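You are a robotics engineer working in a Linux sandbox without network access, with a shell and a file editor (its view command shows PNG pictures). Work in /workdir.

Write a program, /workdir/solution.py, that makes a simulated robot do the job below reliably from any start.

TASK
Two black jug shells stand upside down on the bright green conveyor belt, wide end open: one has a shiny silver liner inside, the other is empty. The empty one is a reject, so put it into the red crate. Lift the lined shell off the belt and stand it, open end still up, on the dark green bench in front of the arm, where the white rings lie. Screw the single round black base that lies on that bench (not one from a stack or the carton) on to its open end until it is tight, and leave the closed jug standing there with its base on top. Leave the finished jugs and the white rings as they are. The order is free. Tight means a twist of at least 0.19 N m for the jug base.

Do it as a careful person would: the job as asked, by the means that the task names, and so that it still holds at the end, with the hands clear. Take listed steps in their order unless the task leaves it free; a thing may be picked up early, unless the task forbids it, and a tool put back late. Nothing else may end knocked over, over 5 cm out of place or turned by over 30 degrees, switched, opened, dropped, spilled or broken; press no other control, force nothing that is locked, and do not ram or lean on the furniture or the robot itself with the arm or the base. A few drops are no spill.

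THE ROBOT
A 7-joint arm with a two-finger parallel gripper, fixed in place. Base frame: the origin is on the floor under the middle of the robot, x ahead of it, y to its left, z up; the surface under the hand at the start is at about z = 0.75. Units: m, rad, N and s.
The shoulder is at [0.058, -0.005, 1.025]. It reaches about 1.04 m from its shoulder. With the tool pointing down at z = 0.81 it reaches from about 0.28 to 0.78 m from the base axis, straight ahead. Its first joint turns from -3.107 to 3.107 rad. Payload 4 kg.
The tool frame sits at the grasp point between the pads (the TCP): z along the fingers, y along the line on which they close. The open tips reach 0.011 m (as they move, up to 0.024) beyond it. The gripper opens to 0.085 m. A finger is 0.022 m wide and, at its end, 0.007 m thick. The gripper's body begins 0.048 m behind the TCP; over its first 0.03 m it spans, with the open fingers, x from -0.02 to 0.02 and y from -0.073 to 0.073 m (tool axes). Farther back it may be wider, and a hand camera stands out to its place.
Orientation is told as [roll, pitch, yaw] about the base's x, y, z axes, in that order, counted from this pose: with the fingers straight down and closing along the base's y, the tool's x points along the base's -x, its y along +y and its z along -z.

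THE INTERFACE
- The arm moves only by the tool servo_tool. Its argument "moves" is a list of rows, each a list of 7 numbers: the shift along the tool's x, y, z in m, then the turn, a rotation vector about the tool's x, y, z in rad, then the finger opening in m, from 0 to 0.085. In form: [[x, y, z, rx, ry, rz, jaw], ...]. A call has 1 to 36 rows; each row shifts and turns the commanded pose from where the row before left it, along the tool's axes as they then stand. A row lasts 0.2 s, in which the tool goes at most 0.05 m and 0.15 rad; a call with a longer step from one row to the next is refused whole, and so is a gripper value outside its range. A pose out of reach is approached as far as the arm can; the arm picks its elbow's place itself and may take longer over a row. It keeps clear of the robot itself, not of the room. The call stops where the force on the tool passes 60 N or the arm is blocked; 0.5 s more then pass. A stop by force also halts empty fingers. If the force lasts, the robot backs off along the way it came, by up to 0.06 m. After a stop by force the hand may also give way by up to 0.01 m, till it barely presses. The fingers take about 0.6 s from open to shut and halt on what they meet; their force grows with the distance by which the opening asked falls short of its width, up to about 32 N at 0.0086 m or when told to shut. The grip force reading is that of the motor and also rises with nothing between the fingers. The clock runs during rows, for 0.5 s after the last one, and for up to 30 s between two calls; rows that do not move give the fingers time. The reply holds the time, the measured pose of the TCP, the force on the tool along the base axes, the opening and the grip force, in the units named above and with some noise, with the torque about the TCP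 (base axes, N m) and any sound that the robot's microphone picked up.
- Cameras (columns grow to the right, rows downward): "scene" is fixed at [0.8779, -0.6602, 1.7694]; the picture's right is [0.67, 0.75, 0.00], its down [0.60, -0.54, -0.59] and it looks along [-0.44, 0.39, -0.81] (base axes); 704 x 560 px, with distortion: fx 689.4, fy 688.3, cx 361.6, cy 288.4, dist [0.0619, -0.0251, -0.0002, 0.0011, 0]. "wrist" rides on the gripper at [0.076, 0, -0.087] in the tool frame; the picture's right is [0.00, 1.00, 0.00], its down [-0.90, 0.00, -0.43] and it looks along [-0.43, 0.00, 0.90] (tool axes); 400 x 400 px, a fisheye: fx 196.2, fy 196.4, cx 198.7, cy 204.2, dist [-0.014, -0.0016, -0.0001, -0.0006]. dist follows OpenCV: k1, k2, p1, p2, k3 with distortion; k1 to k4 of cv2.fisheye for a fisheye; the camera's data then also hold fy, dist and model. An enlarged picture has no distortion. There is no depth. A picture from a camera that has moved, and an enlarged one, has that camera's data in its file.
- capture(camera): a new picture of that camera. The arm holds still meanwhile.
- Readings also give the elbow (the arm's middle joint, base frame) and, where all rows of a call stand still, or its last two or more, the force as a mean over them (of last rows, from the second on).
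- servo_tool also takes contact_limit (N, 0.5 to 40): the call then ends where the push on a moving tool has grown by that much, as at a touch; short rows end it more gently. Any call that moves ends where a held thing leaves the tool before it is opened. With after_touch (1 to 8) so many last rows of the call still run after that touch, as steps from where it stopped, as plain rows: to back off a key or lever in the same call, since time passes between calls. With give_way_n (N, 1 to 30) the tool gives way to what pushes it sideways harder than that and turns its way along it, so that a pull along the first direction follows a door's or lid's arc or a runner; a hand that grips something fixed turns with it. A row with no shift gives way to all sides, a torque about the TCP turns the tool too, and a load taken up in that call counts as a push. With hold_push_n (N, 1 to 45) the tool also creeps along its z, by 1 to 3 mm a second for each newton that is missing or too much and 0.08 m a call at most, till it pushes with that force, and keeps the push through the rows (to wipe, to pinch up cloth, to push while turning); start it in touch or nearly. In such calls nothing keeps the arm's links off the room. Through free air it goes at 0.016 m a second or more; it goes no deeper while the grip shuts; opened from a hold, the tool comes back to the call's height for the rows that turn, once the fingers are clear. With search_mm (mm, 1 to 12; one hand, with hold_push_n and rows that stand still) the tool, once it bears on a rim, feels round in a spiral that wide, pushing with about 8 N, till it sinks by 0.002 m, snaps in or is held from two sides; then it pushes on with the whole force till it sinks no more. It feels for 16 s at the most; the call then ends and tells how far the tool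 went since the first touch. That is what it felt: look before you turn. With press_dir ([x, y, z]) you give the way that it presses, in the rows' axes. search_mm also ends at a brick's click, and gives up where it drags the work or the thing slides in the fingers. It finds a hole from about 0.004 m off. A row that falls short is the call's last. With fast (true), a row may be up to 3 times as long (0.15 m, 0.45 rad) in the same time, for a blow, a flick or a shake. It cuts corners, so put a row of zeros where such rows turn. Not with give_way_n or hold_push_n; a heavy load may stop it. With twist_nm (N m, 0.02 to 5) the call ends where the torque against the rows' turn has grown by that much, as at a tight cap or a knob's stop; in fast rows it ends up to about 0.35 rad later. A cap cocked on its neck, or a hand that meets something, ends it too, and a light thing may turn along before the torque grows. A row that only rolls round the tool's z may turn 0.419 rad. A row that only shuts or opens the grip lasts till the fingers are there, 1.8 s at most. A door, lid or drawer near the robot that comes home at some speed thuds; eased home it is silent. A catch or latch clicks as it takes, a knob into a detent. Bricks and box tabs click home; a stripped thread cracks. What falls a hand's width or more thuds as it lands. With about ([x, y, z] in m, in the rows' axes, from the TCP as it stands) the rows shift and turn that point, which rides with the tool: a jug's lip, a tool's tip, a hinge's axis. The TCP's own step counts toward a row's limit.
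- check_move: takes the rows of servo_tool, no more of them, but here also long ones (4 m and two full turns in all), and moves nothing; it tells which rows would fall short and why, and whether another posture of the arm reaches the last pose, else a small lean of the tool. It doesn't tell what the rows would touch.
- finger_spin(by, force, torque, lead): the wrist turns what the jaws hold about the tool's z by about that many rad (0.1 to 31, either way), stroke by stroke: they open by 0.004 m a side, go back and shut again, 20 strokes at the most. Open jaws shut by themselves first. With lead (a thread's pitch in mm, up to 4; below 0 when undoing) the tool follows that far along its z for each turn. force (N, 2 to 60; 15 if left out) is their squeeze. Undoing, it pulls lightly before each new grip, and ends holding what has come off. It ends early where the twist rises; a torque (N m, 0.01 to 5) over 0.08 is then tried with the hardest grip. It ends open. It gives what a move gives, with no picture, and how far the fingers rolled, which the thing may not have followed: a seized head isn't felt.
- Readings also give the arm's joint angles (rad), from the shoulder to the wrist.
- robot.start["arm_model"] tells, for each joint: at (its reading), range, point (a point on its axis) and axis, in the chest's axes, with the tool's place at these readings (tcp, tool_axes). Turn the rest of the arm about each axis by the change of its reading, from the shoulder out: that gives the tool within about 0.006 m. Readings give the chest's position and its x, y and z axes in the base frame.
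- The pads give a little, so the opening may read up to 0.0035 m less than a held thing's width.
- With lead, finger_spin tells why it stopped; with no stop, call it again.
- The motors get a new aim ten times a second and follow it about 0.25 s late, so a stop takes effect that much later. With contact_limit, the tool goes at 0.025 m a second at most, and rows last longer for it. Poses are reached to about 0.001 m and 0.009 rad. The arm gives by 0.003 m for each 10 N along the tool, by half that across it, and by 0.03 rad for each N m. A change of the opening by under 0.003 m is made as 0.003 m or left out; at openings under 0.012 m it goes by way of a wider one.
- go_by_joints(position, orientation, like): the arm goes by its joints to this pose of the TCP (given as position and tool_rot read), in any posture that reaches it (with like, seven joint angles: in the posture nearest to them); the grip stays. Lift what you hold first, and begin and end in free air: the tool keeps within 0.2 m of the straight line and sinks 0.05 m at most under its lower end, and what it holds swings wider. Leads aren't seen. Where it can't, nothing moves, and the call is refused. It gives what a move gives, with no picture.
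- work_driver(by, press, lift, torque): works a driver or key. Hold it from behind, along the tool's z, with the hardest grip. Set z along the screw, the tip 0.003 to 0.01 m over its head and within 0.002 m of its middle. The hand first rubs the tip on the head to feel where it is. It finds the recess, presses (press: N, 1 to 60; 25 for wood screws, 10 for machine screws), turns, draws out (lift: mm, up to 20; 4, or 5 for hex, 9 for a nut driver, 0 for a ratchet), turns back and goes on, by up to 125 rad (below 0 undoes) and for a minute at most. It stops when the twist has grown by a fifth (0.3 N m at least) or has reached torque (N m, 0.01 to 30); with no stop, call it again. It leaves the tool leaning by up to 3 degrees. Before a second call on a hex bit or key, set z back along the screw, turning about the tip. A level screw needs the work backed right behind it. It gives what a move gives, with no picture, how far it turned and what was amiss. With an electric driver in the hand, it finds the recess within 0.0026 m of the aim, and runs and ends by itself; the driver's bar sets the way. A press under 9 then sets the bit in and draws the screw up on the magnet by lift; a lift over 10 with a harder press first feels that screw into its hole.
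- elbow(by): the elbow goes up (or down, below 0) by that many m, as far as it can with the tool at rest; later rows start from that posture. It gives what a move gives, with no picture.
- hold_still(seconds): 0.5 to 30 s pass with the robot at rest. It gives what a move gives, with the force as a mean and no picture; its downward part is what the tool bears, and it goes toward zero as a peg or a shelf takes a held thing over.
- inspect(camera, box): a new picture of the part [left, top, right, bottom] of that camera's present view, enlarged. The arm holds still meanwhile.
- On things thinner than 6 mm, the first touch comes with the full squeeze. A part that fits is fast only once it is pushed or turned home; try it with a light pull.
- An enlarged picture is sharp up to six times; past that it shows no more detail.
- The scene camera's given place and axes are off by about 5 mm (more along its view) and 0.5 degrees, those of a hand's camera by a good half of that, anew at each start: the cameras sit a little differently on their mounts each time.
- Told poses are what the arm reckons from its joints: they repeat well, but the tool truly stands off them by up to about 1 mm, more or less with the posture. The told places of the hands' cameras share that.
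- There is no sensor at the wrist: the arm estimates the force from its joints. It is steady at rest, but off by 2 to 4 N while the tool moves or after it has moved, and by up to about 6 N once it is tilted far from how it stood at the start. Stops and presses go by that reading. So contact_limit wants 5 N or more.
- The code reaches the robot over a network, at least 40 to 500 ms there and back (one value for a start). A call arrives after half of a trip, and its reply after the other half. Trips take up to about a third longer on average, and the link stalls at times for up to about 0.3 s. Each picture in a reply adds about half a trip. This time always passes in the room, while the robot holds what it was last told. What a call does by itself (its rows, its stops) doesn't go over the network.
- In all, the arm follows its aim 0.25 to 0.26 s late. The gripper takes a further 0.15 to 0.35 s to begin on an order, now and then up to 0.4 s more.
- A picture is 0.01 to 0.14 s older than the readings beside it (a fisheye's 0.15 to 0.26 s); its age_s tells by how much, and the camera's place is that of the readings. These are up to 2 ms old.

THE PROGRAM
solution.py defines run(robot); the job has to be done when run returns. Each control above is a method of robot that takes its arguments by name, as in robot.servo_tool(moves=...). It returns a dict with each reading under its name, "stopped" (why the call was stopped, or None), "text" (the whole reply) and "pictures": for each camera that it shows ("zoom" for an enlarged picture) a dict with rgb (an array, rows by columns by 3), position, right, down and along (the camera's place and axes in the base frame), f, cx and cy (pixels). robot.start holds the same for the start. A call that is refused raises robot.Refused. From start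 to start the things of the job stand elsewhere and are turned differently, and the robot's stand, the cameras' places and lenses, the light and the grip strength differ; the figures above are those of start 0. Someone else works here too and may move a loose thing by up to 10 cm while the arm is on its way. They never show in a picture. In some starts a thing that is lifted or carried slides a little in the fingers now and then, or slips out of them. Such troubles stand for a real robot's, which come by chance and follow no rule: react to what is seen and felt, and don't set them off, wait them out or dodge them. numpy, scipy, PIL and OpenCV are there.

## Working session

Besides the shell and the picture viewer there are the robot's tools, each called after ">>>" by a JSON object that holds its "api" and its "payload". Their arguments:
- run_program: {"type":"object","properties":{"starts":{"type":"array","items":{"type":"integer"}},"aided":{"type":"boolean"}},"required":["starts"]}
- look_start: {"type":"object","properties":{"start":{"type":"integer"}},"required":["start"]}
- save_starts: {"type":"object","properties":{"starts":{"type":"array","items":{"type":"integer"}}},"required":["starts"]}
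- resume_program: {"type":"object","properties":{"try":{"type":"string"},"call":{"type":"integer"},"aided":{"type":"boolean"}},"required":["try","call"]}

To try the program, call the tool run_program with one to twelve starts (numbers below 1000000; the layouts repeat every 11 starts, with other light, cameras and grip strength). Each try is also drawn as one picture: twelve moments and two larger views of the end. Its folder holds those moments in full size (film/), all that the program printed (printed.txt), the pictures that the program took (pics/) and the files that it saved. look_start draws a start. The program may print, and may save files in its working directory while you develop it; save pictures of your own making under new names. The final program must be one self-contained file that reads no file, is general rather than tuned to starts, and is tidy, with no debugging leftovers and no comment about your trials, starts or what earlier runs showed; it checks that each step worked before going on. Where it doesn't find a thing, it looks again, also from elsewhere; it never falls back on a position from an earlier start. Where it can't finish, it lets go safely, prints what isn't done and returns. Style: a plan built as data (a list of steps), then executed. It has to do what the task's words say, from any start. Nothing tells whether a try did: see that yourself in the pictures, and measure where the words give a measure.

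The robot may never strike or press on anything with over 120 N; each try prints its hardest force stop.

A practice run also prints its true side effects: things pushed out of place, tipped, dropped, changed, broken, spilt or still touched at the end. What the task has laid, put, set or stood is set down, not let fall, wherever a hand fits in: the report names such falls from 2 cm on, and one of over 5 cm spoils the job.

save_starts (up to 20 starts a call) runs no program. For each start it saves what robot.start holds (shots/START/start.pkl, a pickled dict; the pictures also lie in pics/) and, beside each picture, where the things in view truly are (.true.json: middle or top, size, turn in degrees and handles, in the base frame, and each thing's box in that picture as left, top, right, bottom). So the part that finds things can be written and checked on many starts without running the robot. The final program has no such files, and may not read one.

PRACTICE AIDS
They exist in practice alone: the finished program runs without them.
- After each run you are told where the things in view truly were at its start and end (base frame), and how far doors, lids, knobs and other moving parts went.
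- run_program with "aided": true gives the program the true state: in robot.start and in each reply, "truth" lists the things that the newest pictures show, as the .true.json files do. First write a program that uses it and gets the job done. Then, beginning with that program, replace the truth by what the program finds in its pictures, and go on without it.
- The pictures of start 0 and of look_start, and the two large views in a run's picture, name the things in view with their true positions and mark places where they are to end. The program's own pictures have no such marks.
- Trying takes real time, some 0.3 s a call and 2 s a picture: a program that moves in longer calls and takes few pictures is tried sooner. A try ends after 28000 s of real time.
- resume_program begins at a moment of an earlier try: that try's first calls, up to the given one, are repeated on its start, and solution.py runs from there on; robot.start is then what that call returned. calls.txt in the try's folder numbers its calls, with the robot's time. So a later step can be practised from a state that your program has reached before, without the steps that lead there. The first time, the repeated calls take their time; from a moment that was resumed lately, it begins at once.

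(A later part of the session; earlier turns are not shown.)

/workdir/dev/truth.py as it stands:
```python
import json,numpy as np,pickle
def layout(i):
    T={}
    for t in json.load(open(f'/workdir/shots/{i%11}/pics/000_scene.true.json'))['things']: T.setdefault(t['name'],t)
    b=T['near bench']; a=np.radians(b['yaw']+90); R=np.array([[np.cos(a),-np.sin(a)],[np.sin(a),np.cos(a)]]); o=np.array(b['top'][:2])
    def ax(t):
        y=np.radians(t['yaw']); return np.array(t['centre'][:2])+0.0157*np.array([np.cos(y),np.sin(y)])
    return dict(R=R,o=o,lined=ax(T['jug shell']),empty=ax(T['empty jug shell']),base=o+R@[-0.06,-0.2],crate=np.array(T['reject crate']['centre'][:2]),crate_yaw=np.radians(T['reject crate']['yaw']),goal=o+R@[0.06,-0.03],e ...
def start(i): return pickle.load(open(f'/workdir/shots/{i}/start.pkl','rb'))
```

View /workdir/dev/t.png

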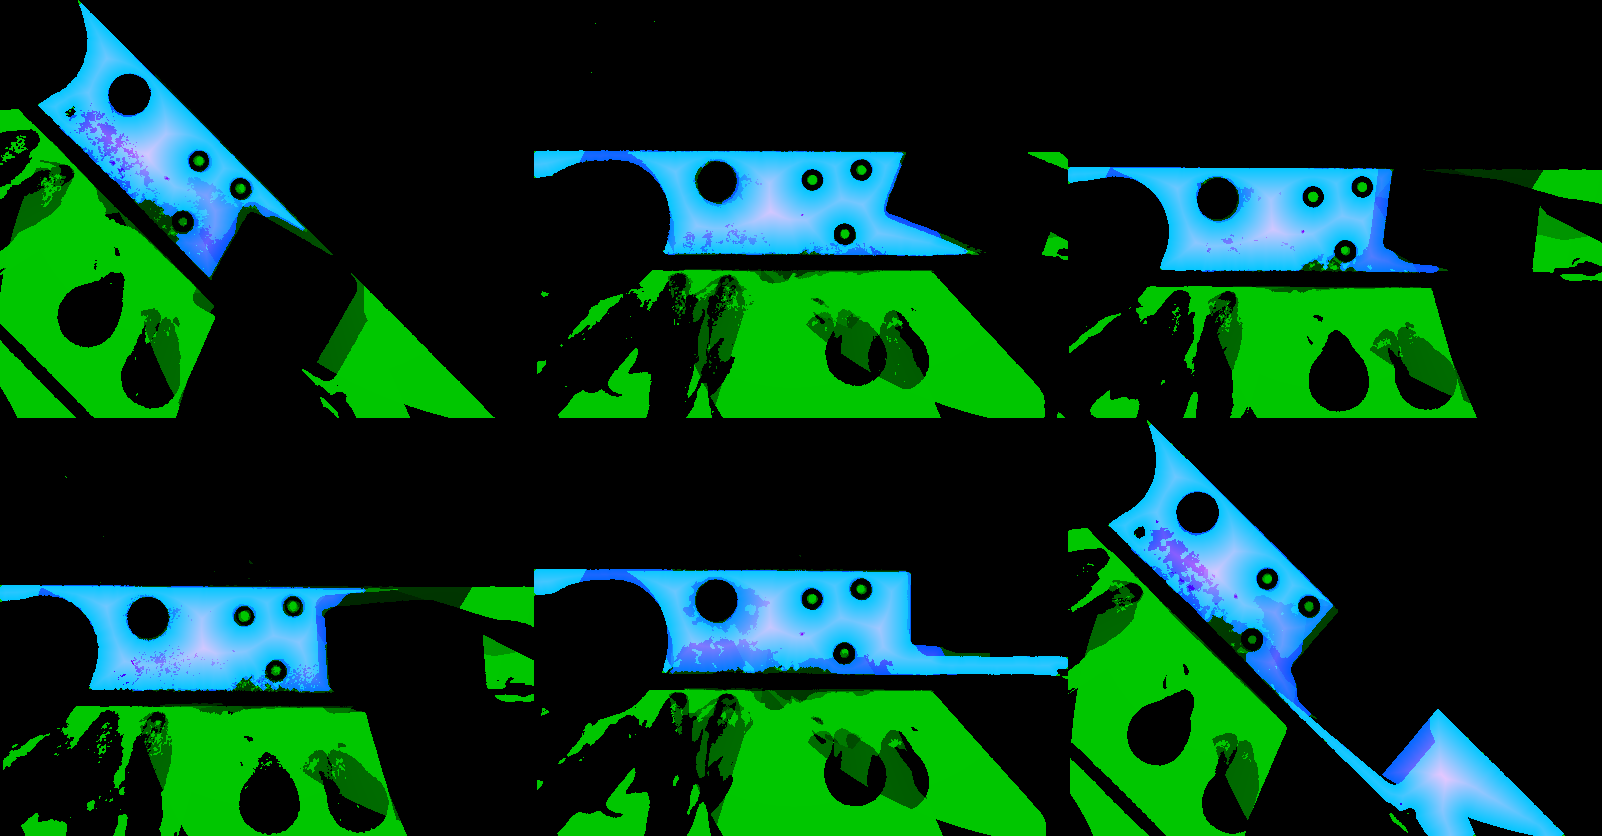

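```bash
cd /workdir && ls . src dev runs && cat src/00_head.py src/10_view.py
```

```text
.:
dev
pics
runs
shots
solution.py
src
start0

dev:
e1.py
e2.py
e3.py
e4.py
lib.py
log.py
m0.png
m1.png
m1.py
mont.py
off.py
t.png
t1.py
t2.py
tile.py
truth.py
util.py

runs:
002_start2
003_start2
004_start2
005_start2
006_start2
007_start2
011_start12
011_start15
011_start20
011_start25
011_start6
011_start7

src:
00_head.py
10_view.py
20_find.py
30_arm.py
"""Close the lined jug shell with its base on the bench, and crate the empty shell."""
import cv2
import numpy as np
from scipy import ndimage, optimize
from scipy.spatial.transform import Rotation

# Sizes of the parts, in m. Heights count from the surface that a part stands on.
BENCH_Z = 0.75
SHELL_HEIGHT = 0.19
RIM_RADIUS = 0.0613
BASE_RADIUS = 0.0635
FLANGE_HEIGHT = 0.011
CAMERA_OUT = 0.076
CAMERA_BACK = 0.087
CRATE_HALF = np.array([0.18, 0.13])
CRATE_HEIGHT = 0.14
PROFILE = np.array([[0.036, 0.0], [0.039, 0.02], [0.046, 0.04], [0.052, 0.06], [0.057, 0.08], [0.061, 0.1],
                    [0.063, 0.12], [0.0645, 0.145], [0.064, 0.17], [0.0625, 0.19]])
HANDLE = np.array([[0.066, 0.014], [0.078, 0.022], [0.087, 0.035], [0.091, 0.048], [0.091, 0.062], [0.089, 0.078],
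                   [0.085, 0.094], [0.078, 0.11]])
UP = np.array([0.0, 0.0, 1.0])


class Trouble(Exception):
    """A step did not work out."""


def wrap(angle, period=2 * np.pi):
    return (angle + period / 2) % period - period / 2


def unit(angle):
    return np.stack([np.cos(angle), np.sin(angle)], -1)


def bearing(v):
    return np.arctan2(v[..., 1], v[..., 0])


def norm(v):
    return np.linalg.norm(v, axis=-1)


def at(xy, z):
    """The points over xy at height z."""
    xy = np.asarray(xy, float)[..., :2]
    return np.concatenate([xy, np.broadcast_to(z, xy.shape[:-1])[..., None]], -1)


def pointing_down(yaw):
    return Rotation.from_euler("z", yaw).as_matrix() @ np.diag([-1.0, 1.0, -1.0])


def tip_length(opening):
    """How far the fingertips reach beyond the tool's point."""
    return np.interp(opening, [0.0, 0.03, 0.06, 0.085], [0.024, 0.0235, 0.019, 0.011])


# ---------------------------------------------------------------- pictures

class View:
    """A picture with its camera, read at points of the room."""

    def __init__(self, picture, hand=None, shift=0.0):
        self.camera = picture
        self.rgb = np.asarray(picture["rgb"], np.float32)
        self.eye = np.asarray(picture["position"], float) + shift
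        self.axes = np.array([picture["right"], picture["down"], picture["along"]], float).T
        self.hand = hand

    def pixels(self, points):
        """Where the points show in the picture, and whether the lens takes them in."""
        camera = self.camera
        x, y, z = np.moveaxis((points - self.eye) @ self.axes, -1, 0)
        out = np.hypot(x, y) + 1e-9
        angle, k = np.arctan2(out, z), camera.get("dist")
        if camera.get("model") == "fisheye":
            scale = angle * np.polyval([*k[3::-1], 1], angle ** 2) / out
            x, y = x * scale, y * scale
        else:
            scale = np.tan(np.minimum(angle, 1.1)) / out
            x, y = x * scale, y * scale
            if k is not None:
                r2 = np.minimum(x * x + y * y, 1.0)
                bend = 1 + k[0] * r2 + k[1] * r2 ** 2 + k[4] * r2 ** 3
                x, y = (x * bend + 2 * k[2] * x * y + k[3] * (r2 + 2 * x * x),
                        y * bend + 2 * k[3] * x * y + k[2] * (r2 + 2 * y * y))
        u = camera["f"] * x + camera["cx"]
        v = (camera.get("fy") or camera["f"]) * y + camera["cy"]
        return u, v, angle < 1.08

    def behind_hand(self, points):
        """Whether the gripper stands between the wrist camera and the points."""
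        if self.hand is None:
            return np.zeros(points.shape[:-1], bool)
        axes, opening = self.hand
        x, y, z = np.moveaxis((points - self.eye) @ axes, -1, 0)
        way = (CAMERA_OUT - 0.012) / np.maximum(-x, 1e-6)
        side, back = np.abs(y * way) - opening / 2, CAMERA_BACK + tip_length(opening) + 0.009 - z * way
        return (back > 0.05) | (back > 0) & (side > -0.005 - 0.55 * back) & (side < 0.012 + 0.9 * back)

    def colours(self, points):
        """The colours at a 2-D array of points, and which of them are in sight."""
        u, v, taken = self.pixels(points)
        rows, columns = self.rgb.shape[:2]
        seen = taken & (u > 1) & (v > 1) & (u < columns - 2) & (v < rows - 2) & ~self.behind_hand(points)
        rgb = cv2.remap(self.rgb, u.astype(np.float32), v.astype(np.float32), cv2.INTER_CUBIC,
                        borderMode=cv2.BORDER_REPLICATE)
        return np.clip(rgb, 0, 255), seen

    def grain(self, points):
        """The size of a pixel on a level surface at the points."""
        ray = points - self.eye
        return norm(ray) ** 2 / np.maximum(-ray[..., 2], 1e-3) / self.camera["f"]


def grid(low, high, cell):
    """Points of the floor plan, x along the first axis."""
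    return np.stack(np.meshgrid(*(np.arange(a, b + cell / 2, cell) for a, b in zip(low, high)), indexing="ij"), -1)


def grid_round(centre, half, cell):
    half = np.ceil(half / cell) * cell
    return grid(np.asarray(centre)[:2] - half, np.asarray(centre)[:2] + half, cell)


def greenness(rgb):
    return (rgb[..., 1] - 0.7 * rgb[..., 0] - 0.3 * rgb[..., 2]) / (rgb[..., 1] + 20)


def is_green(rgb):
    return (greenness(rgb) > 0.1) & (rgb[..., 1] > rgb[..., 2])


def is_red(rgb):
    r, g, b = np.moveaxis(rgb, -1, 0)
    return (r > 1.35 * g + 18) & (g - b < 0.25 * (r - g))


def is_black(rgb, limit=110):
    return (rgb.max(-1) < limit) & (np.ptp(rgb, axis=-1) < 8 + 0.2 * rgb.max(-1))


def shade(rgb):
    return np.log(rgb.mean(-1) + 12)


def slide(image, kernel):
    """The mean of the image under the kernel, at each place."""
    kernel = (kernel / np.abs(kernel).sum()).astype(np.float32)
    return cv2.filter2D(image.astype(np.float32), -1, kernel, borderType=cv2.BORDER_CONSTANT)


def edge_field(rgb, seen, blur, soft):
    """Edges as complex numbers: twice their direction, and a strength that levels off at 1."""
    field, power = 0, 0
    for layer in np.moveaxis(np.log(rgb + 12), -1, 0):
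        slope = (ndimage.gaussian_filter(layer, blur, order=(1, 0))
                 + 1j * ndimage.gaussian_filter(layer, blur, order=(0, 1)))
        field, power = field + slope ** 2 / 3, power + np.abs(slope) ** 2 / 3
    return seen * field / (power + soft ** 2)


def circle_support(rgb, seen, radius, cell):
    """For each place as a centre: how much of the circle runs along edges, and how much is in sight."""
    offsets = grid_round((0, 0), radius + 3 * cell, cell)
    band = np.exp(-0.5 * ((norm(offsets) - radius) / (0.8 * cell)) ** 2)
    field, twice = edge_field(rgb, seen, 0.8, 0.025), 2 * bearing(offsets)
    support = slide(field.real, band * np.cos(twice)) + slide(field.imag, band * np.sin(twice))
    return support * 2 / np.pi, slide(seen, band)


def ring_share(mask, seen, inner, outer, cell):
    distance = norm(grid_round((0, 0), outer, cell))
    ring = 1.0 * ((distance >= inner) & (distance <= outer))
    return slide(mask & seen, ring) / (slide(seen, ring) + 1e-3)


def peaks(score, places, least, apart):
    """The best places, each with its score, best first."""
    found, score = [], score.copy()
    while score.max() > least:
        best = np.unravel_index(score.argmax(), score.shape)
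        found.append((places[best], float(score[best])))
        score[norm(places - places[best]) < apart] = -np.inf
    return found
```

```bash
cd /workdir && cat src/20_find.py src/30_arm.py
```

```text
# ---------------------------------------------------------------- finding things

def find_circles(views, places, z, radius, likeness, least):
    """Level circles at height z on which the views agree, best first."""
    cell = places[1, 0, 0] - places[0, 0, 0]
    total, weights = 0, 0
    for view in views:
        rgb, seen = view.colours(at(places, z))
        support, in_sight = circle_support(rgb, seen, radius, cell)
        score = support / np.maximum(in_sight, 0.7) * likeness(rgb, seen, cell)
        slack = 0.006 if view.hand else 0.02
        if len(views) > 1:
            score = 0.9 * ndimage.maximum_filter(score, 2 * round(slack / cell) + 1) + 0.1 * score
        weight = np.clip(2 * in_sight - 1, 0, 1) ** 2 / np.maximum(view.grain(at(places, z)) / 0.003, 1) ** 3
        total, weights = total + weight * score, weights + weight
    return peaks(total / (weights + 0.02), places, least, 1.5 * radius)


def find_rims(views, places, z, least=0.4):
    def likeness(rgb, seen, cell):
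        return ring_share(is_black(rgb), seen, 0.042, 0.056, cell)
    return find_circles(views, places, z, RIM_RADIUS, likeness, least)


def find_bases(views, places, least=0.4):
    def likeness(rgb, seen, cell):
        around = ring_share(is_green(rgb), seen, BASE_RADIUS + 0.008, BASE_RADIUS + 0.02, cell)
        return ring_share(is_black(rgb, 150), seen, 0, BASE_RADIUS - 0.006, cell) * np.minimum(around / 0.6, 1)
    return find_circles(views, places, BENCH_Z + FLANGE_HEIGHT, BASE_RADIUS, likeness, least)


def rising_edge(rgb):
    return ndimage.gaussian_filter(shade(rgb), (2.5, 1), order=(1, 0), mode=("nearest", "wrap")) / 0.006


def light_line(rgb):
    grey = np.log(rgb.min(-1) + 12)
    return -ndimage.gaussian_filter(grey, (5, 1), order=(2, 0), mode=("nearest", "wrap"), truncate=5) / 0.001


def fit_circle(view, centre, z, radius, feature):
    """A level circle of known radius near a guess: its centre in space, and the share of it that was seen."""
    angles = np.linspace(0, 2 * np.pi, 180, endpoint=False)
    rays, basis = np.arange(len(angles)), np.column_stack([unit(angles), np.ones(len(angles))])
    offsets = np.arange(-0.016, 0.016, 0.0002)
    circle = np.array([*centre[:2], radius])
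    for span in (0.005, 0.001):
        points = circle[:2] + (circle[2] + offsets)[:, None, None] * unit(angles)
        rgb, seen = view.colours(at(points, z))
        response = feature(rgb) * ndimage.minimum_filter(seen, (15, 1))
        ticks = np.arange(-span, span + 1e-6, 0.0005)
        shifts = np.stack(np.meshgrid(ticks, ticks, ticks), -1).reshape(-1, 3)
        index = np.round((shifts @ basis.T - offsets[0]) / 0.0002).astype(int)
        shift = shifts[np.log1p(np.maximum(response, 0))[index, rays].sum(1).argmax()]
        near = np.maximum(response, 0) * (np.abs(offsets[:, None] - basis @ shift) < 0.0012)
        found = near.max(0) > 1
        if found.sum() < 20:
            return at(centre, z), 0.0
        reach = (offsets @ near[:, found] ** 4) / (near[:, found] ** 4).sum(0)
        fit = optimize.least_squares(lambda s: (basis[found] @ s - reach) / 0.0003, shift, loss="cauchy")
        circle += fit.x
    middle = view.eye + (at(circle, z) - view.eye) * radius / circle[2]
    return middle, float(np.sum(np.abs(fit.fun) < 2) / len(angles))


def hexagon_turn(view, centre):
    """The direction across the flats of the base's hexagon, whose top is at centre."""
    places = grid_round(centre, 0.02, 0.0003)
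    rgb, seen = view.colours(at(places, centre[2]))
    field = edge_field(rgb, seen & (norm(places - centre[:2]) < 0.0175), 1.3, 0.03)
    sixfold = np.sum(np.abs(field) * np.exp(3j * np.angle(field)))
    return np.angle(sixfold) / 6, float(np.abs(sixfold) / (np.abs(field).sum() + 1e-6))


def liner_shine(views, centre):
    """How much of the place where a liner's top would be is bright, seen from the side."""
    places = grid_round(centre, 0.015, 0.002)
    shares = []
    for view in views:
        rgb, seen = view.colours(at(places, centre[2] - 0.015))
        ray = centre - view.eye
        if seen.mean() > 0.8 and 0.35 < norm(ray[:2]) / -ray[2] < 2:
            shares.append(np.mean(rgb.min(-1)[seen] > 100))
    return float(np.mean(shares)) if shares else None


def handle_direction(views, rim):
    """Which way the handle points from the axis of a standing shell."""
    angles = np.linspace(-np.pi, np.pi, 180, endpoint=False)
    foot = rim[2] - SHELL_HEIGHT
    points = at(rim[:2] + HANDLE[:, :1, None] * unit(angles), foot + HANDLE[:, 1:])
    score = np.zeros(len(angles))
    for view in views:
        rgb, seen = view.colours(points)
        ray = points - view.eye
        for radius, height in PROFILE:
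            crossing = view.eye + ray * ((foot + height - view.eye[2]) / ray[..., 2:])
            seen &= norm(crossing[..., :2] - rim[:2]) > radius + 0.006
        light = np.log(rgb[..., 1] + 12)
        beside = np.minimum(np.roll(light, 8, 1), np.roll(light, -8, 1))
        score += (seen * (np.clip(beside - light, 0, 0.6) - 0.2)).sum(0)
    return angles[ndimage.gaussian_filter1d(score, 1.5, mode="wrap").argmax()]


def find_crate(views, places):
    """The middle of the crate and the direction of its length, or None."""
    cell = places[1, 0, 0] - places[0, 0, 0]
    votes, counts = 0, 0
    for view in views:
        rgb, seen = view.colours(at(places, BENCH_Z + CRATE_HEIGHT))
        weight = (1.0 if view.hand else 0.3) * (seen & (np.ptp(rgb, axis=-1) > 6 + 0.15 * rgb.max(-1)))
        votes, counts = votes + weight * (2.0 * is_red(rgb) - 1), counts + weight
    red = votes / (counts + 0.05)
    offsets = grid_round((0, 0), norm(CRATE_HALF) + 0.04, cell)
    best = (0.3, None)
    for turn in np.radians(np.arange(0, 180, 3)):
        outside = (np.abs(offsets @ unit(turn + np.array([0, np.pi / 2])).T) - CRATE_HALF).max(-1)
        score = slide(red, -np.tanh(outside / cell) * np.exp(-(outside / 0.025) ** 2) + 0.1 * (outside < 0))
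        if score.max() > best[0]:
            best = (score.max(), (places[np.unravel_index(score.argmax(), score.shape)], turn))
    DBG("crate", best)
    return best[1]


def share_of_views(views, places, z, test):
    """For each place at height z, the share of the views that show it in which its colour passes the test."""
    passed, counts = 0, 0
    for view in views:
        rgb, seen = view.colours(at(places, z))
        weight = seen / view.grain(at(places, z))
        passed, counts = passed + weight * test(rgb), counts + weight
    return passed / (counts + 1)


def bench_room(views, places, base):
    """For each place on the bench that the base lies on, the distance to the nearest thing or edge."""
    patches, _ = ndimage.label(ndimage.binary_opening(share_of_views(views, places, BENCH_Z, is_green) > 0.4,
                                                      iterations=2))
    beside = patches[(np.abs(norm(places - base[:2]) - BASE_RADIUS - 0.02) < 0.01) & (patches > 0)]
    if not beside.size:
        raise Trouble("the bench is not to be seen")
    rest, _ = ndimage.label(patches != np.bincount(beside).argmax())
    cell = places[1, 0, 0] - places[0, 0, 0]
    specks = np.bincount(rest.ravel()) * cell ** 2 < 0.02 ** 2
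    return ndimage.distance_transform_edt((rest == 0) | specks[rest]) * cell


# ---------------------------------------------------------------- the arm

class Arm:
    """Moves in base coordinates on top of servo_tool, and keeps the last readings."""

    def __init__(self, robot):
        self.robot = robot
        self.reading = robot.start
        self.jaw = 0.085
        self.hub = np.array(robot.start["arm_model"]["point"][0][:2])

    @property
    def place(self):
        return np.array(self.reading["position"])

    @property
    def axes(self):
        return Rotation.from_euler("xyz", self.reading["tool_rot"]).as_matrix() @ pointing_down(0)

    @property
    def yaw(self):
        return bearing(self.axes[:, 1]) - np.pi / 2

    def heading(self, place):
        return bearing(np.asarray(place)[..., :2] - self.hub)

    def roll_for(self, place, yaw):
        """How far the wrist stands from the middle of its range at this pose."""
        return wrap(yaw - self.heading(place) - np.pi)

    def yaw_for(self, place, roll):
        return self.heading(place) + np.pi + roll

    @property
    def roll(self):
        last_joint = self.reading["joint angles"][6]
        return last_joint + wrap(self.roll_for(self.place, self.yaw) - last_joint)

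    def servo(self, rows, **options):
        for first in range(0, len(rows), 36):
            moves = [[*map(float, row), self.jaw] for row in rows[first:first + 36]]
            self.reading = self.robot.servo_tool(moves=moves, **options)
            if self.reading["stopped"]:
                break
        return self.reading["stopped"]

    def follow(self, poses, step=0.04, turn=0.14, **options):
        """Go through the poses (place, axes) in straight lines; gives why it stopped, if it did."""
        rows, place, axes = [], self.place, self.axes
        for next_place, next_axes in poses:
            shift, spin = next_place - place, Rotation.from_matrix(axes.T @ next_axes).as_rotvec()
            count = int(max(norm(shift) / step, norm(spin) / turn)) + 1
            for i in range(count):
                now = axes @ Rotation.from_rotvec(spin * i / count).as_matrix()
                rows.append([*(now.T @ shift / count), *(spin / count)])
            place, axes = next_place, next_axes
        return self.servo(rows, **options)

    def swing(self, place, yaw, height=None, step=0.04):
        """Go to a pose round the arm's own axis, by way of a height, within the wrist's range."""
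        start = self.place
        top = max(start[2], place[2], height or 0)
        a = np.array([self.heading(start), norm(start[:2] - self.hub), self.roll])
        b = np.array([self.heading(place), norm(place[:2] - self.hub), self.roll_for(place, yaw)])
        length = np.hypot((b[0] - a[0]) * max(a[1], b[1]), b[1] - a[1])
        count = int(max(length / step, abs(b[0] + b[2] - a[0] - a[2]) / 0.135)) + 2
        poses = [(at(self.hub + reach * unit(heading), top), pointing_down(heading + np.pi + roll))
                 for heading, reach, roll in np.linspace(a, b, count)]
        return self.follow(poses + [(place, pointing_down(yaw))], step)
```

```bash
cd /workdir && cat dev/log.py dev/off.py dev/e4.py dev/t1.py; cat dev/tile.py
```

```text
_run = run
class _Log:
    def __init__(s, robot):
        s._r = robot; s.Refused = robot.Refused; s.start = robot.start; s.f = open('log.txt', 'w'); s.n = 0
    def __getattr__(s, name):
        fn = getattr(s._r, name)
        def call(**k):
            import inspect as I
            st = [f.function for f in I.stack(0)[1:] if f.function not in ('run', 'call', '<module>', 'servo', 'follow', '<listcomp>')]
            st = st[:st.index('main')] if 'main' in st else st
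            try: r = fn(**k)
            except Exception as e:
                s.f.write(f'REFUSED {name} {e}\n'); s.f.flush(); raise
            s.n += 1
            o = {a: (len(b) if a == 'moves' else b) for a, b in k.items() if a not in ('like', 'orientation', 'position')}
            t = f"{s.n} {'<'.join(st[:3])} {name if name != 'servo_tool' else ''}{list(o.values())}"
            if 'position' in r and name not in ('capture', 'inspect'):
                t += f" t{r['time_s']} {r['position']} {r['tool_rot']} F{r['ft_force']} Tz {r['wrist_torque'][2]} o {r['opening']} {r['finger_force']} q{[round(q, 1) for q in r['joint angles']]}"
                T = [x for x in r.get('truth', []) if x['name'] in ("jug shell", 'jug base', 'empty jug shell') and not (x['name'] == 'jug base' and x['tilt'] == 180 and abs(x['centre'][2] - 0.761) < 0.0015)]
                if T: t += ' || ' + ' '.join(f"{x['name'][:5]}{x['centre']}{x['yaw']:.0f}/{x['tilt']}" for x in T)
            known = ('time_s', 'position', 'tool_rot', 'ft_force', 'wrist_torque', 'opening', 'finger_force', 'joint', 'elbow', 'chest', 'mean force')
            if name not in ('capture', 'inspect'):
                t += ''.join(' !! ' + l[:150] for l in r['text'].splitlines() if not l.startswith(known))
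            s.f.write(t.replace(', ', ',') + '\n'); s.f.flush()
            return r
        return call
def run(robot):
    import builtins
    L = _Log(robot)
    def p(*a):
        builtins.print(*a); L.f.write('# ' + ' '.join(map(str, a)) + '\n'); L.f.flush()
    def d(*a):
        L.f.write('## ' + ' '.join(str(np.round(x, 4).tolist()) if isinstance(x, (np.ndarray, float)) else str(x) for x in a) + '\n'); L.f.flush()
    globals()['print'] = p; globals()['DBG'] = d
    _run(L)
import sys,glob,time
sys.path.insert(0,'/workdir/dev')
from util import load,gam
from truth import layout,start
for f in sorted(glob.glob('/workdir/src/*.py')): exec(compile(open(f).read(),f,'exec'))
def DBG(*a): pass
CAM=np.array([[0,1,0],[-0.9025,0,-0.4306],[-0.4306,0,0.9025]]).T
def V(f,opening=0.085):
    c=load(f); wrist=c['position'][2]<1.42
    v=View(c)
    if wrist: v.hand=(v.axes@CAM.T,opening)
    return v
def pics(run,kind='*'): return [f for f in sorted(glob.glob(f'/workdir/runs/{run}/pics/*_{kind}.png')) if '/000_' not in f]
def show(ims,n,out='/workdir/dev/t.png'):
    ims=[np.clip(i if i.ndim==3 else np.dstack([i]*3),0,255).astype(np.uint8) for i in ims]
    H=max(i.shape[0] for i in ims);W=max(i.shape[1] for i in ims)
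    ims=[np.pad(i,((0,H-i.shape[0]),(0,W-i.shape[1]),(0,0))) for i in ims]
    while len(ims)%n: ims.append(ims[0]*0)
    cv2.imwrite(out,np.vstack([np.hstack(ims[k:k+n]) for k in range(0,len(ims),n)])[:,:,::-1])
np.set_printoptions(precision=4,suppress=True,linewidth=200)
def run(robot):
    arm=Arm(robot)
    T={}
    for t in robot.start['truth']: T.setdefault(t['name'],t)
    b=T['near bench']; a=np.radians(b['yaw']+90); R=np.array([[np.cos(a),-np.sin(a)],[np.sin(a),np.cos(a)]]); o=np.array(b['top'][:2])
    ax=lambda t: np.array(t['centre'][:2])+0.0157*unit(np.radians(t['yaw']))
    h=arm.heading(arm.place); p=at(arm.hub+0.32*unit(h),1.19)
    arm.follow([(p,arm.axes)])
    arm.reading=robot.go_by_joints(position=p.tolist(),orientation=[0,0,float(wrap(h+np.pi/2))],like=[float(h),0.05,0,1.35,0,1.75,-1.57])
    for h in (0.7,0.0,-0.7,-1.4):
        arm.swing(at(arm.hub+0.36*unit(h),1.19),h+np.pi/2)
        robot.capture(camera='wrist')
    robot.capture(camera='scene')
    B=o+R@[-0.06,-0.2]
    for roll in (-np.pi/2,0,np.pi/2):
        yaw=arm.yaw_for(B,roll)
        arm.swing(at(B+0.076*unit(yaw),0.766+0.075),yaw)
        robot.capture(camera='wrist'); robot.inspect(camera='wrist',box=[110,20,290,200])
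    arm.swing(at(B,0.766+0.045),yaw);robot.capture(camera='wrist'); robot.inspect(camera='wrist',box=[150,170,250,270])
    for n in ('jug shell','empty jug shell'):
        S=ax(T[n]); h=arm.heading(S)
        arm.jaw=0.024
        arm.swing(at(S-RIM_RADIUS*unit(h),1.0),h+np.pi/2,height=1.02)
        robot.capture(camera='wrist')
exec(open('/workdir/dev/off.py').read())
G=grid((-0.25,-0.85),(1.0,0.75),0.003); G2=grid((-0.25,-0.85),(1.0,0.75),0.005)
ims=[];ims2=[]
def DBG(*a): print('   ',a[1][0])
for i in (6,12,15,20,25,7):
    L=layout(i); run=f'011_start{i}'
    W=[V(f) for f in pics(run,'wrist')]; S=[V(f) for f in pics(run,'scene')]; Z=[V(f) for f in pics(run,'zoom')]
    for v in W[-2:]: v.hand=(v.hand[0],0.024)
    for nm,vs in (('raw',W[4:7]),('zoom',Z[:3])):
        A=[];b=[];q=[]
        for v in vs:
            p,s=find_bases([v],grid_round(L['base'],0.12,0.002))[0]
            c,qq=fit_circle(v,p,0.761,BASE_RADIUS,rising_edge); q.append(round(qq,2))
            A.append(np.hstack([np.eye(3)[:,:2],-v.hand[0]])); b.append(c-[0,0,0.761])
        x=np.linalg.lstsq(np.vstack(A),np.hstack(b),rcond=None)[0]
        print(i,nm,q,'err',(x[:2]-L['base'])*1000,'shift',x[2:]*1000,'res',((np.vstack(A)@x-np.hstack(b))*1000).round(2))
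    for v in W+Z: v.eye=v.eye+v.hand[0]@x[2:]
    h,q=hexagon_turn(Z[3],at(x[:2],0.766)); print('   hex',np.degrees(wrap(h-bearing(L['R'][:,0]),np.pi/3)).round(1),round(q,2),'oblique base',(fit_circle(W[7],x[:2],0.761,BASE_RADIUS,rising_edge)[0]-at(x[:2],0.761))*1000)
    for v,n in ((W[-2],'lined'),(W[-1],'empty')):
        p,s=find_rims([v],grid_round(L[n],0.1,0.002),0.943)[0]
        c,q=fit_circle(v,p,0.943,RIM_RADIUS,light_line); c2,q2=fit_circle(v,p,0.943,RIM_RADIUS,rising_edge)
        hd=handle_direction(W[:4]+W[-2:],at(L[n],0.943)); th=np.radians(L['empty_yaw']) if n=='empty' else bearing(L['R'][:,0])+np.radians(60)
        print('  ',n,round(s,2),((c-at(L[n],0.943))*1000).round(1),round(q,2),((c2-at(L[n],0.943))*1000).round(1),round(q2,2),'shine',round(liner_shine(W[:4]+S,c),2),round(liner_shine([v],c),2),'handle',np.degrees(wrap(hd-th-np.pi)).round())
    for vs in (W[:4]+S,S):
        c=find_crate(vs,G2); print('   crate',c and ((c[0]-L['crate'])*1000,np.degrees(wrap(c[1]-L['crate_yaw'],np.pi)).round()))
    room=bench_room(W[:4],G,x[:2]); sh=share_of_views(W[:4],G,0.75,is_green)
    ims.append(np.dstack([room*1700,sh*200,(room>0)*255.]))
    print('   room',room.max(),L['R'].T@(G[np.unravel_index(room.argmax(),room.shape)]-L['o']))
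show(ims,3)
import sys,cv2,numpy as np
out=sys.argv[1]; n=int(sys.argv[2]); g=float(sys.argv[3]); S=int(sys.argv[4])
ims=[]
for f in sys.argv[5:]:
    im=cv2.imread(f); 
    s=S/max(im.shape[:2]); im=cv2.resize(im,None,fx=s,fy=s,interpolation=cv2.INTER_CUBIC if s>1 else cv2.INTER_AREA)
    im=(255*(im/255.)**g).astype(np.uint8)
    o=np.zeros((S,S,3),np.uint8); o[:im.shape[0],:im.shape[1]]=im[:S,:S]
    cv2.putText(o,'/'.join(f.split('/')[-3:])[-38:],(3,14),0,0.45,(0,255,255),1); ims.append(o)
while len(ims)%n: ims.append(ims[0]*0)
cv2.imwrite(out,np.vstack([np.hstack(ims[k:k+n]) for k in range(0,len(ims),n)]))
```

View /workdir/start0/pics/000_scene.png

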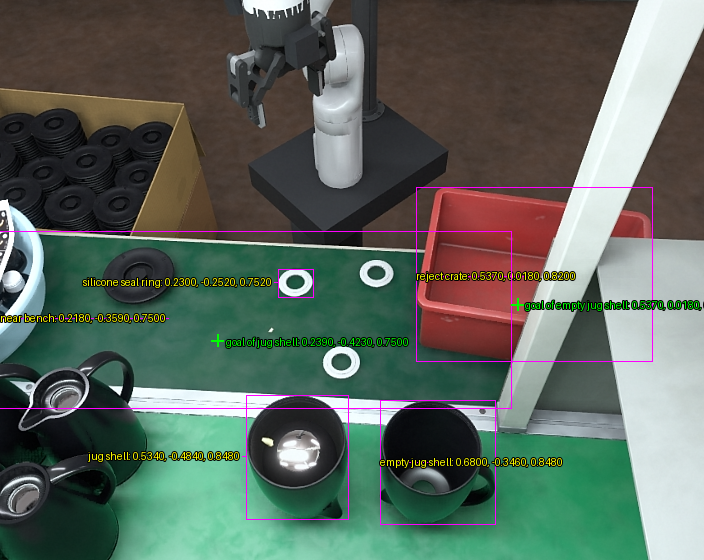

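```bash
cd /workdir && cat dev/lib.py | head -80; cat dev/e1.py dev/e3.py; cat dev/truth.py dev/util.py
```

```text
import numpy as np, cv2, pickle
from scipy.spatial.transform import Rotation as Rot
R0=np.diag([-1.,1.,-1.])
def tool_R(r): return Rot.from_euler('xyz',r['tool_rot']).as_matrix()@R0
def down(yaw): return Rot.from_euler('z',yaw).as_matrix()@R0
def project(c,P):
    P=np.atleast_2d(P)-c['position']
    X=np.stack([P@c['right'],P@c['down'],P@c['along']],-1)
    m=c.get('model'); d=c.get('dist')
    if m=='fisheye':
        r=np.hypot(X[...,0],X[...,1])+1e-12; t=np.arctan2(r,X[...,2])
        td=t*(1+d[0]*t**2+d[1]*t**4+d[2]*t**6+d[3]*t**8)
        x,y=X[...,0]*td/r,X[...,1]*td/r
    else:
        x,y=X[...,0]/X[...,2],X[...,1]/X[...,2]
        if d is not None:
            r2=x*x+y*y;k=1+d[0]*r2+d[1]*r2**2+d[4]*r2**3
            x,y=x*k+2*d[2]*x*y+d[3]*(r2+2*x*x),y*k+d[2]*(r2+2*y*y)+2*d[3]*x*y
    return np.stack([c['f']*x+c['cx'],c.get('fy',c['f'])*y+c['cy']],-1)
class Arm:
    def __init__(s,robot):
        s.robot=robot; s.r=robot.start; s.jaw=min(0.085,robot.start['opening']); s.n=0
    @property
    def p(s): return np.array(s.r['position'])
    @property
    def R(s): return tool_R(s.r)
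    def rows(s,p,R,jaw=None,step=0.045,turn=0.14):
        if jaw is not None: s.jaw=jaw
        p0,Ra=s.p,s.R
        rv=Rot.from_matrix(Ra.T@R).as_rotvec(); d=np.array(p)-p0
        n=int(max(1,np.ceil(np.linalg.norm(d)/step),np.ceil(np.linalg.norm(rv)/turn)))
        rows=[]
        for i in range(n):
            Ri=Ra@Rot.from_rotvec(rv*i/n).as_matrix()
            rows.append([*map(float,Ri.T@d/n),*map(float,rv/n),float(s.jaw)])
        return rows
    def go(s,p,R=None,jaw=None,step=0.045,turn=0.14,**k):
        if R is None: R=s.R
        rows=s.rows(p,R,jaw,step,turn)
        for i in range(0,len(rows),36):
            s.r=s.robot.servo_tool(moves=rows[i:i+36],**k)
            if s.r['stopped']: break
        s.say('go')
        return s.r
    def servo(s,rows,**k):
        s.r=s.robot.servo_tool(moves=[[float(a) for a in r] for r in rows],**k); s.jaw=rows[-1][6]; s.say('servo'); return s.r
    def grip(s,jaw):
        return s.servo([[0,0,0,0,0,0,jaw]]*3)
    def say(s,t):
        r=s.r
        print(t,r['time_s'],r['position'],r['tool_rot'],'F',r['ft_force'],'T',r['wrist_torque'],'open',r['opening'],r['finger_force'],'q',r['joint angles'],r['stopped'], r.get('sound',''))
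    def save(s,name,r):
        pickle.dump(r,open(f'{name}.pkl','wb'))
    def zoom(s,cam,P,half,name=None):
        c=s.robot.capture(camera=cam)['pictures'][cam]
        u,v=project(c,P)[0]
        r=s.robot.inspect(camera=cam,box=[int(u-half),int(v-half),int(u+half),int(v+half)])
        if name: s.save(name,r)
        return r
def truth(r,names):
    for t in r.get('truth',[]):
        if any(t['name']==n for n in names): print('   TRUE',{k:v for k,v in t.items() if k not in('size','box','handles','moves','shut_open')})
def run(robot):
    a=Arm(robot)
    print(robot.start.get('truth'))
    B=np.array([0.348,-0.4,0.758]); L=np.array([0.728,-0.052,0.9]); E=np.array([0.725,0.12,0.9])
    a.zoom('scene',B,50); a.zoom('scene',L,70); a.zoom('scene',E,60)
    r=a.go(B+[0.0,0,0.1],down(0)); print(r['text'], r.keys(), r['pictures'].keys())
    a.zoom('wrist',B,80)
    a.go(B+[0.06,0,0.07],down(0)); 
    a.zoom('wrist',B,85)
    a.go(B+[-0.1,0,0.035],down(0))
    r=a.zoom('wrist',B,70); print(r['text']); print(r.get('truth'))
    a.go([0.35,-0.3,1.1],down(0))
    a.go(L+[0.0,0,0.13],down(0))
    r=a.zoom('wrist',L+[0,0,0.04],85);print(r.get('truth'))
    a.go(L+[0.06,0,0.13],down(0))
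    a.zoom('wrist',L+[0,0,0.04],85)
    a.go(E+[0.0,0,0.13],down(0))
    r=a.zoom('wrist',E+[0,0,0.04],85);print(r.get('truth'))
def run(robot):
    a=Arm.__new__(Arm); a.robot=robot; a.jaw=0.085; a.r=robot.hold_still(seconds=0.5)
    G=np.array([0.47,-0.23,0.94])
    def say(t):
        r=a.r
        T={t['name']:t for t in r['truth'] if 'centre' in t and t['centre'][2]>0.8 and t['centre'][0]<0.6}
        s,b=T['jug shell'],T['jug base']
        print(t,r['time_s'],r['position'],r['tool_rot'],'F',r['ft_force'],'T',r['wrist_torque'],'o',r['opening'],r['finger_force'],'|',b['centre'],s['yaw'],s['tilt'],'rel',(b['yaw']-s['yaw']+180)%360-180,T['pressure screw']['now'],(r['stopped'] or '')[:60],[(k,r[k]) for k in r if 'sound' in k or 'mean' in k or 'heard' in k])
    a.say=say
    R=down(np.pi*1.7+0.5)
    a.grip(0.085)
    a.go(G+[0,0,0.03],R)
    a.go(G+[0,0,0.01],R,step=0.002,contact_limit=7)
    for F in (15,20,25,30,35,40):
        a.servo([[0,0,0,0,0,0,0.085]]*5,hold_push_n=F)
        for i in range(4):
            a.servo([[0,0,0,0,0,0.06,0.085]]*4,hold_push_n=F)
    print(a.r['text'])
    a.zoom('scene',G,60)
    a.go(a.p+[0,0,0.02])
    for i in range(3):
        a.r=robot.hold_still(seconds=10); say('still')
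    a.zoom('scene',G,60)
import json,numpy as np,pickle
def layout(i):
    T={}
    for t in json.load(open(f'/workdir/shots/{i%11}/pics/000_scene.true.json'))['things']: T.setdefault(t['name'],t)
    b=T['near bench']; a=np.radians(b['yaw']+90); R=np.array([[np.cos(a),-np.sin(a)],[np.sin(a),np.cos(a)]]); o=np.array(b['top'][:2])
    def ax(t):
        y=np.radians(t['yaw']); return np.array(t['centre'][:2])+0.0157*np.array([np.cos(y),np.sin(y)])
    return dict(R=R,o=o,lined=ax(T['jug shell']),empty=ax(T['empty jug shell']),base=o+R@[-0.06,-0.2],crate=np.array(T['reject crate']['centre'][:2]),crate_yaw=np.radians(T['reject crate']['yaw']),goal=o+R@[0.06,-0.03],empty_yaw=T['empty jug shell']['yaw'])
def start(i): return pickle.load(open(f'/workdir/shots/{i}/start.pkl','rb'))
import json,cv2,numpy as np,sys
sys.path.insert(0,'/workdir/dev')
from lib import project
def load(f):
    f=f.replace('.png','').replace('.json','')
    c=json.load(open(f+'.json'))
    for k in ('position','right','down','along','dist'):
        if k in c: c[k]=np.array(c[k],float)
    c['rgb']=cv2.imread(f+'.png')[:,:,::-1].copy(); return c
def rect(c,centre,half,res):
    n=int(2*half/res); g=(np.arange(n)-n/2)*res
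    X,Y=np.meshgrid(g,g,indexing='ij')
    P=np.stack([X+centre[0],Y+centre[1],X*0+centre[2]],-1)
    uv=project(c,P).astype(np.float32)
    return cv2.remap(c['rgb'],uv[...,0],uv[...,1],cv2.INTER_CUBIC)
def gam(im,g=0.55): return (255*(im/255.)**g).astype(np.uint8)
def ray(c,u,v):
    m=c.get('model')
    K=np.array([[c['f'],0,c['cx']],[0,c.get('fy',c['f']),c['cy']],[0,0,1]])
    p=np.array([[[u,v]]],float)
    if m=='fisheye': x,y=cv2.fisheye.undistortPoints(p,K,c['dist']).ravel()
    else: x,y=cv2.undistortPoints(p,K,c.get('dist')).ravel()
    d=c['along']+x*c['right']+y*c['down']; return d/np.linalg.norm(d)
def hit(c,u,v,z):
    d=ray(c,u,v); return c['position']+d*(z-c['position'][2])/d[2]
```

```bash
cd /workdir && ls runs/011_start6 runs/011_start6/pics | head -80; python dev/tile.py dev/t.png 4 0.7 400 runs/011_start6/pics/*_wrist.png; cat runs/011_start6/log.txt | cut -c1-260 | head -12
```

```text
runs/011_start6:
calls.txt
film
film.png
log.txt
pics
printed.txt
solution.py

runs/011_start6/pics:
000_scene.json
000_scene.png
000_wrist.json
000_wrist.png
005_wrist.json
005_wrist.png
008_wrist.json
008_wrist.png
010_wrist.json
010_wrist.png
013_wrist.json
013_wrist.png
014_scene.json
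014_scene.png
016_wrist.json
016_wrist.png
017_zoom.json
017_zoom.png
020_wrist.json
020_wrist.png
021_zoom.json
021_zoom.png
023_wrist.json
023_wrist.png
025_zoom.json
025_zoom.png
027_wrist.json
027_wrist.png
028_zoom.json
028_zoom.png
031_wrist.json
031_wrist.png
033_wrist.json
033_wrist.png
1 _run_code<_run_module_as_main [2] t1.1 [0.3741,0.0607,1.1901] [0.003,0.0,0.0] F[0.3,-0.5,-0.5] Tz 0.11 o 0.0853 0.1 q[2.1,-0.4,1.3,1.4,0.4,1.8,2.4] || empty[0.68,-0.346,0.848]-135/0 jug s[0.534,-0.484,0.848]15/0
2 _run_code<_run_module_as_main go_by_joints[] t13.8 [0.3741,0.0605,1.1902] [-0.004,0.002,1.763] F[-0.8,-2.0,0.5] Tz 0.08 o 0.0853 0.0 q[0.5,0.0,0.3,1.4,-0.0,1.7,-1.6] || empty[0.68,-0.346,0.848]-135/0 jug s[0.534,-0.484,0.848]15/0
3 swing<_run_code<_run_module_as_main [7] t16.1 [0.3355,0.2325,1.19] [0.005,-0.002,2.267] F[1.5,-2.3,-0.7] Tz 0.13 o 0.0853 0.1 q[0.8,0.1,0.1,1.3,-0.0,1.8,-1.6] || empty[0.68,-0.346,0.848]-135/0 jug s[0.534,-0.484,0.848]15/0
4 _run_code<_run_module_as_main capture['wrist']
5 swing<_run_code<_run_module_as_main [9] t19.3 [0.421,-0.0006,1.1891] [-0.002,-0.007,1.578] F[1.1,-1.9,0.0] Tz 0.11 o 0.0853 0.1 q[0.3,0.1,0.4,1.3,-0.1,1.8,-1.5] || empty[0.68,-0.346,0.848]-135/0 jug s[0.534,-0.484,0.848]15/0
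6 _run_code<_run_module_as_main capture['wrist']
7 swing<_run_code<_run_module_as_main [9] t22.6 [0.333,-0.231,1.1917] [-0.005,0.004,0.864] F[-0.4,-0.2,0.4] Tz -0.09 o 0.0853 0.0 q[-0.1,0.1,0.7,1.3,-0.1,1.8,-1.5] || empty[0.68,-0.346,0.848]-135/0 jug s[0.534,-0.484,0.848]15/0
8 _run_code<_run_module_as_main capture['wrist']
9 swing<_run_code<_run_module_as_main [9] t25.9 [0.1217,-0.3548,1.1905] [0.005,0.0,0.167] F[0.0,0.5,-0.8] Tz 0.03 o 0.0853 0.1 q[-0.6,0.2,1.1,1.3,-0.2,1.8,-1.4] || empty[0.68,-0.346,0.848]-135/0 jug s[0.534,-0.484,0.848]15/0 jug b[0.034,-0.458,0.758]-135/0
10 _run_code<_run_module_as_main capture['wrist']
11 _run_code<_run_module_as_main capture['scene']
12 swing<_run_code<_run_module_as_main [13] t30.7 [0.1104,-0.4634,0.8407] [-0.001,0.003,-0.05] F[-0.3,-2.1,0.8] Tz -0.06 o 0.0853 0.0 q[-0.9,0.8,0.9,1.8,-0.7,1.0,-1.1] || empty[0.68,-0.346,0.848]-135/0 jug s[0.534,-0.484,0.848]15/0 jug b[0.034,-0.458,0.758]-13
```

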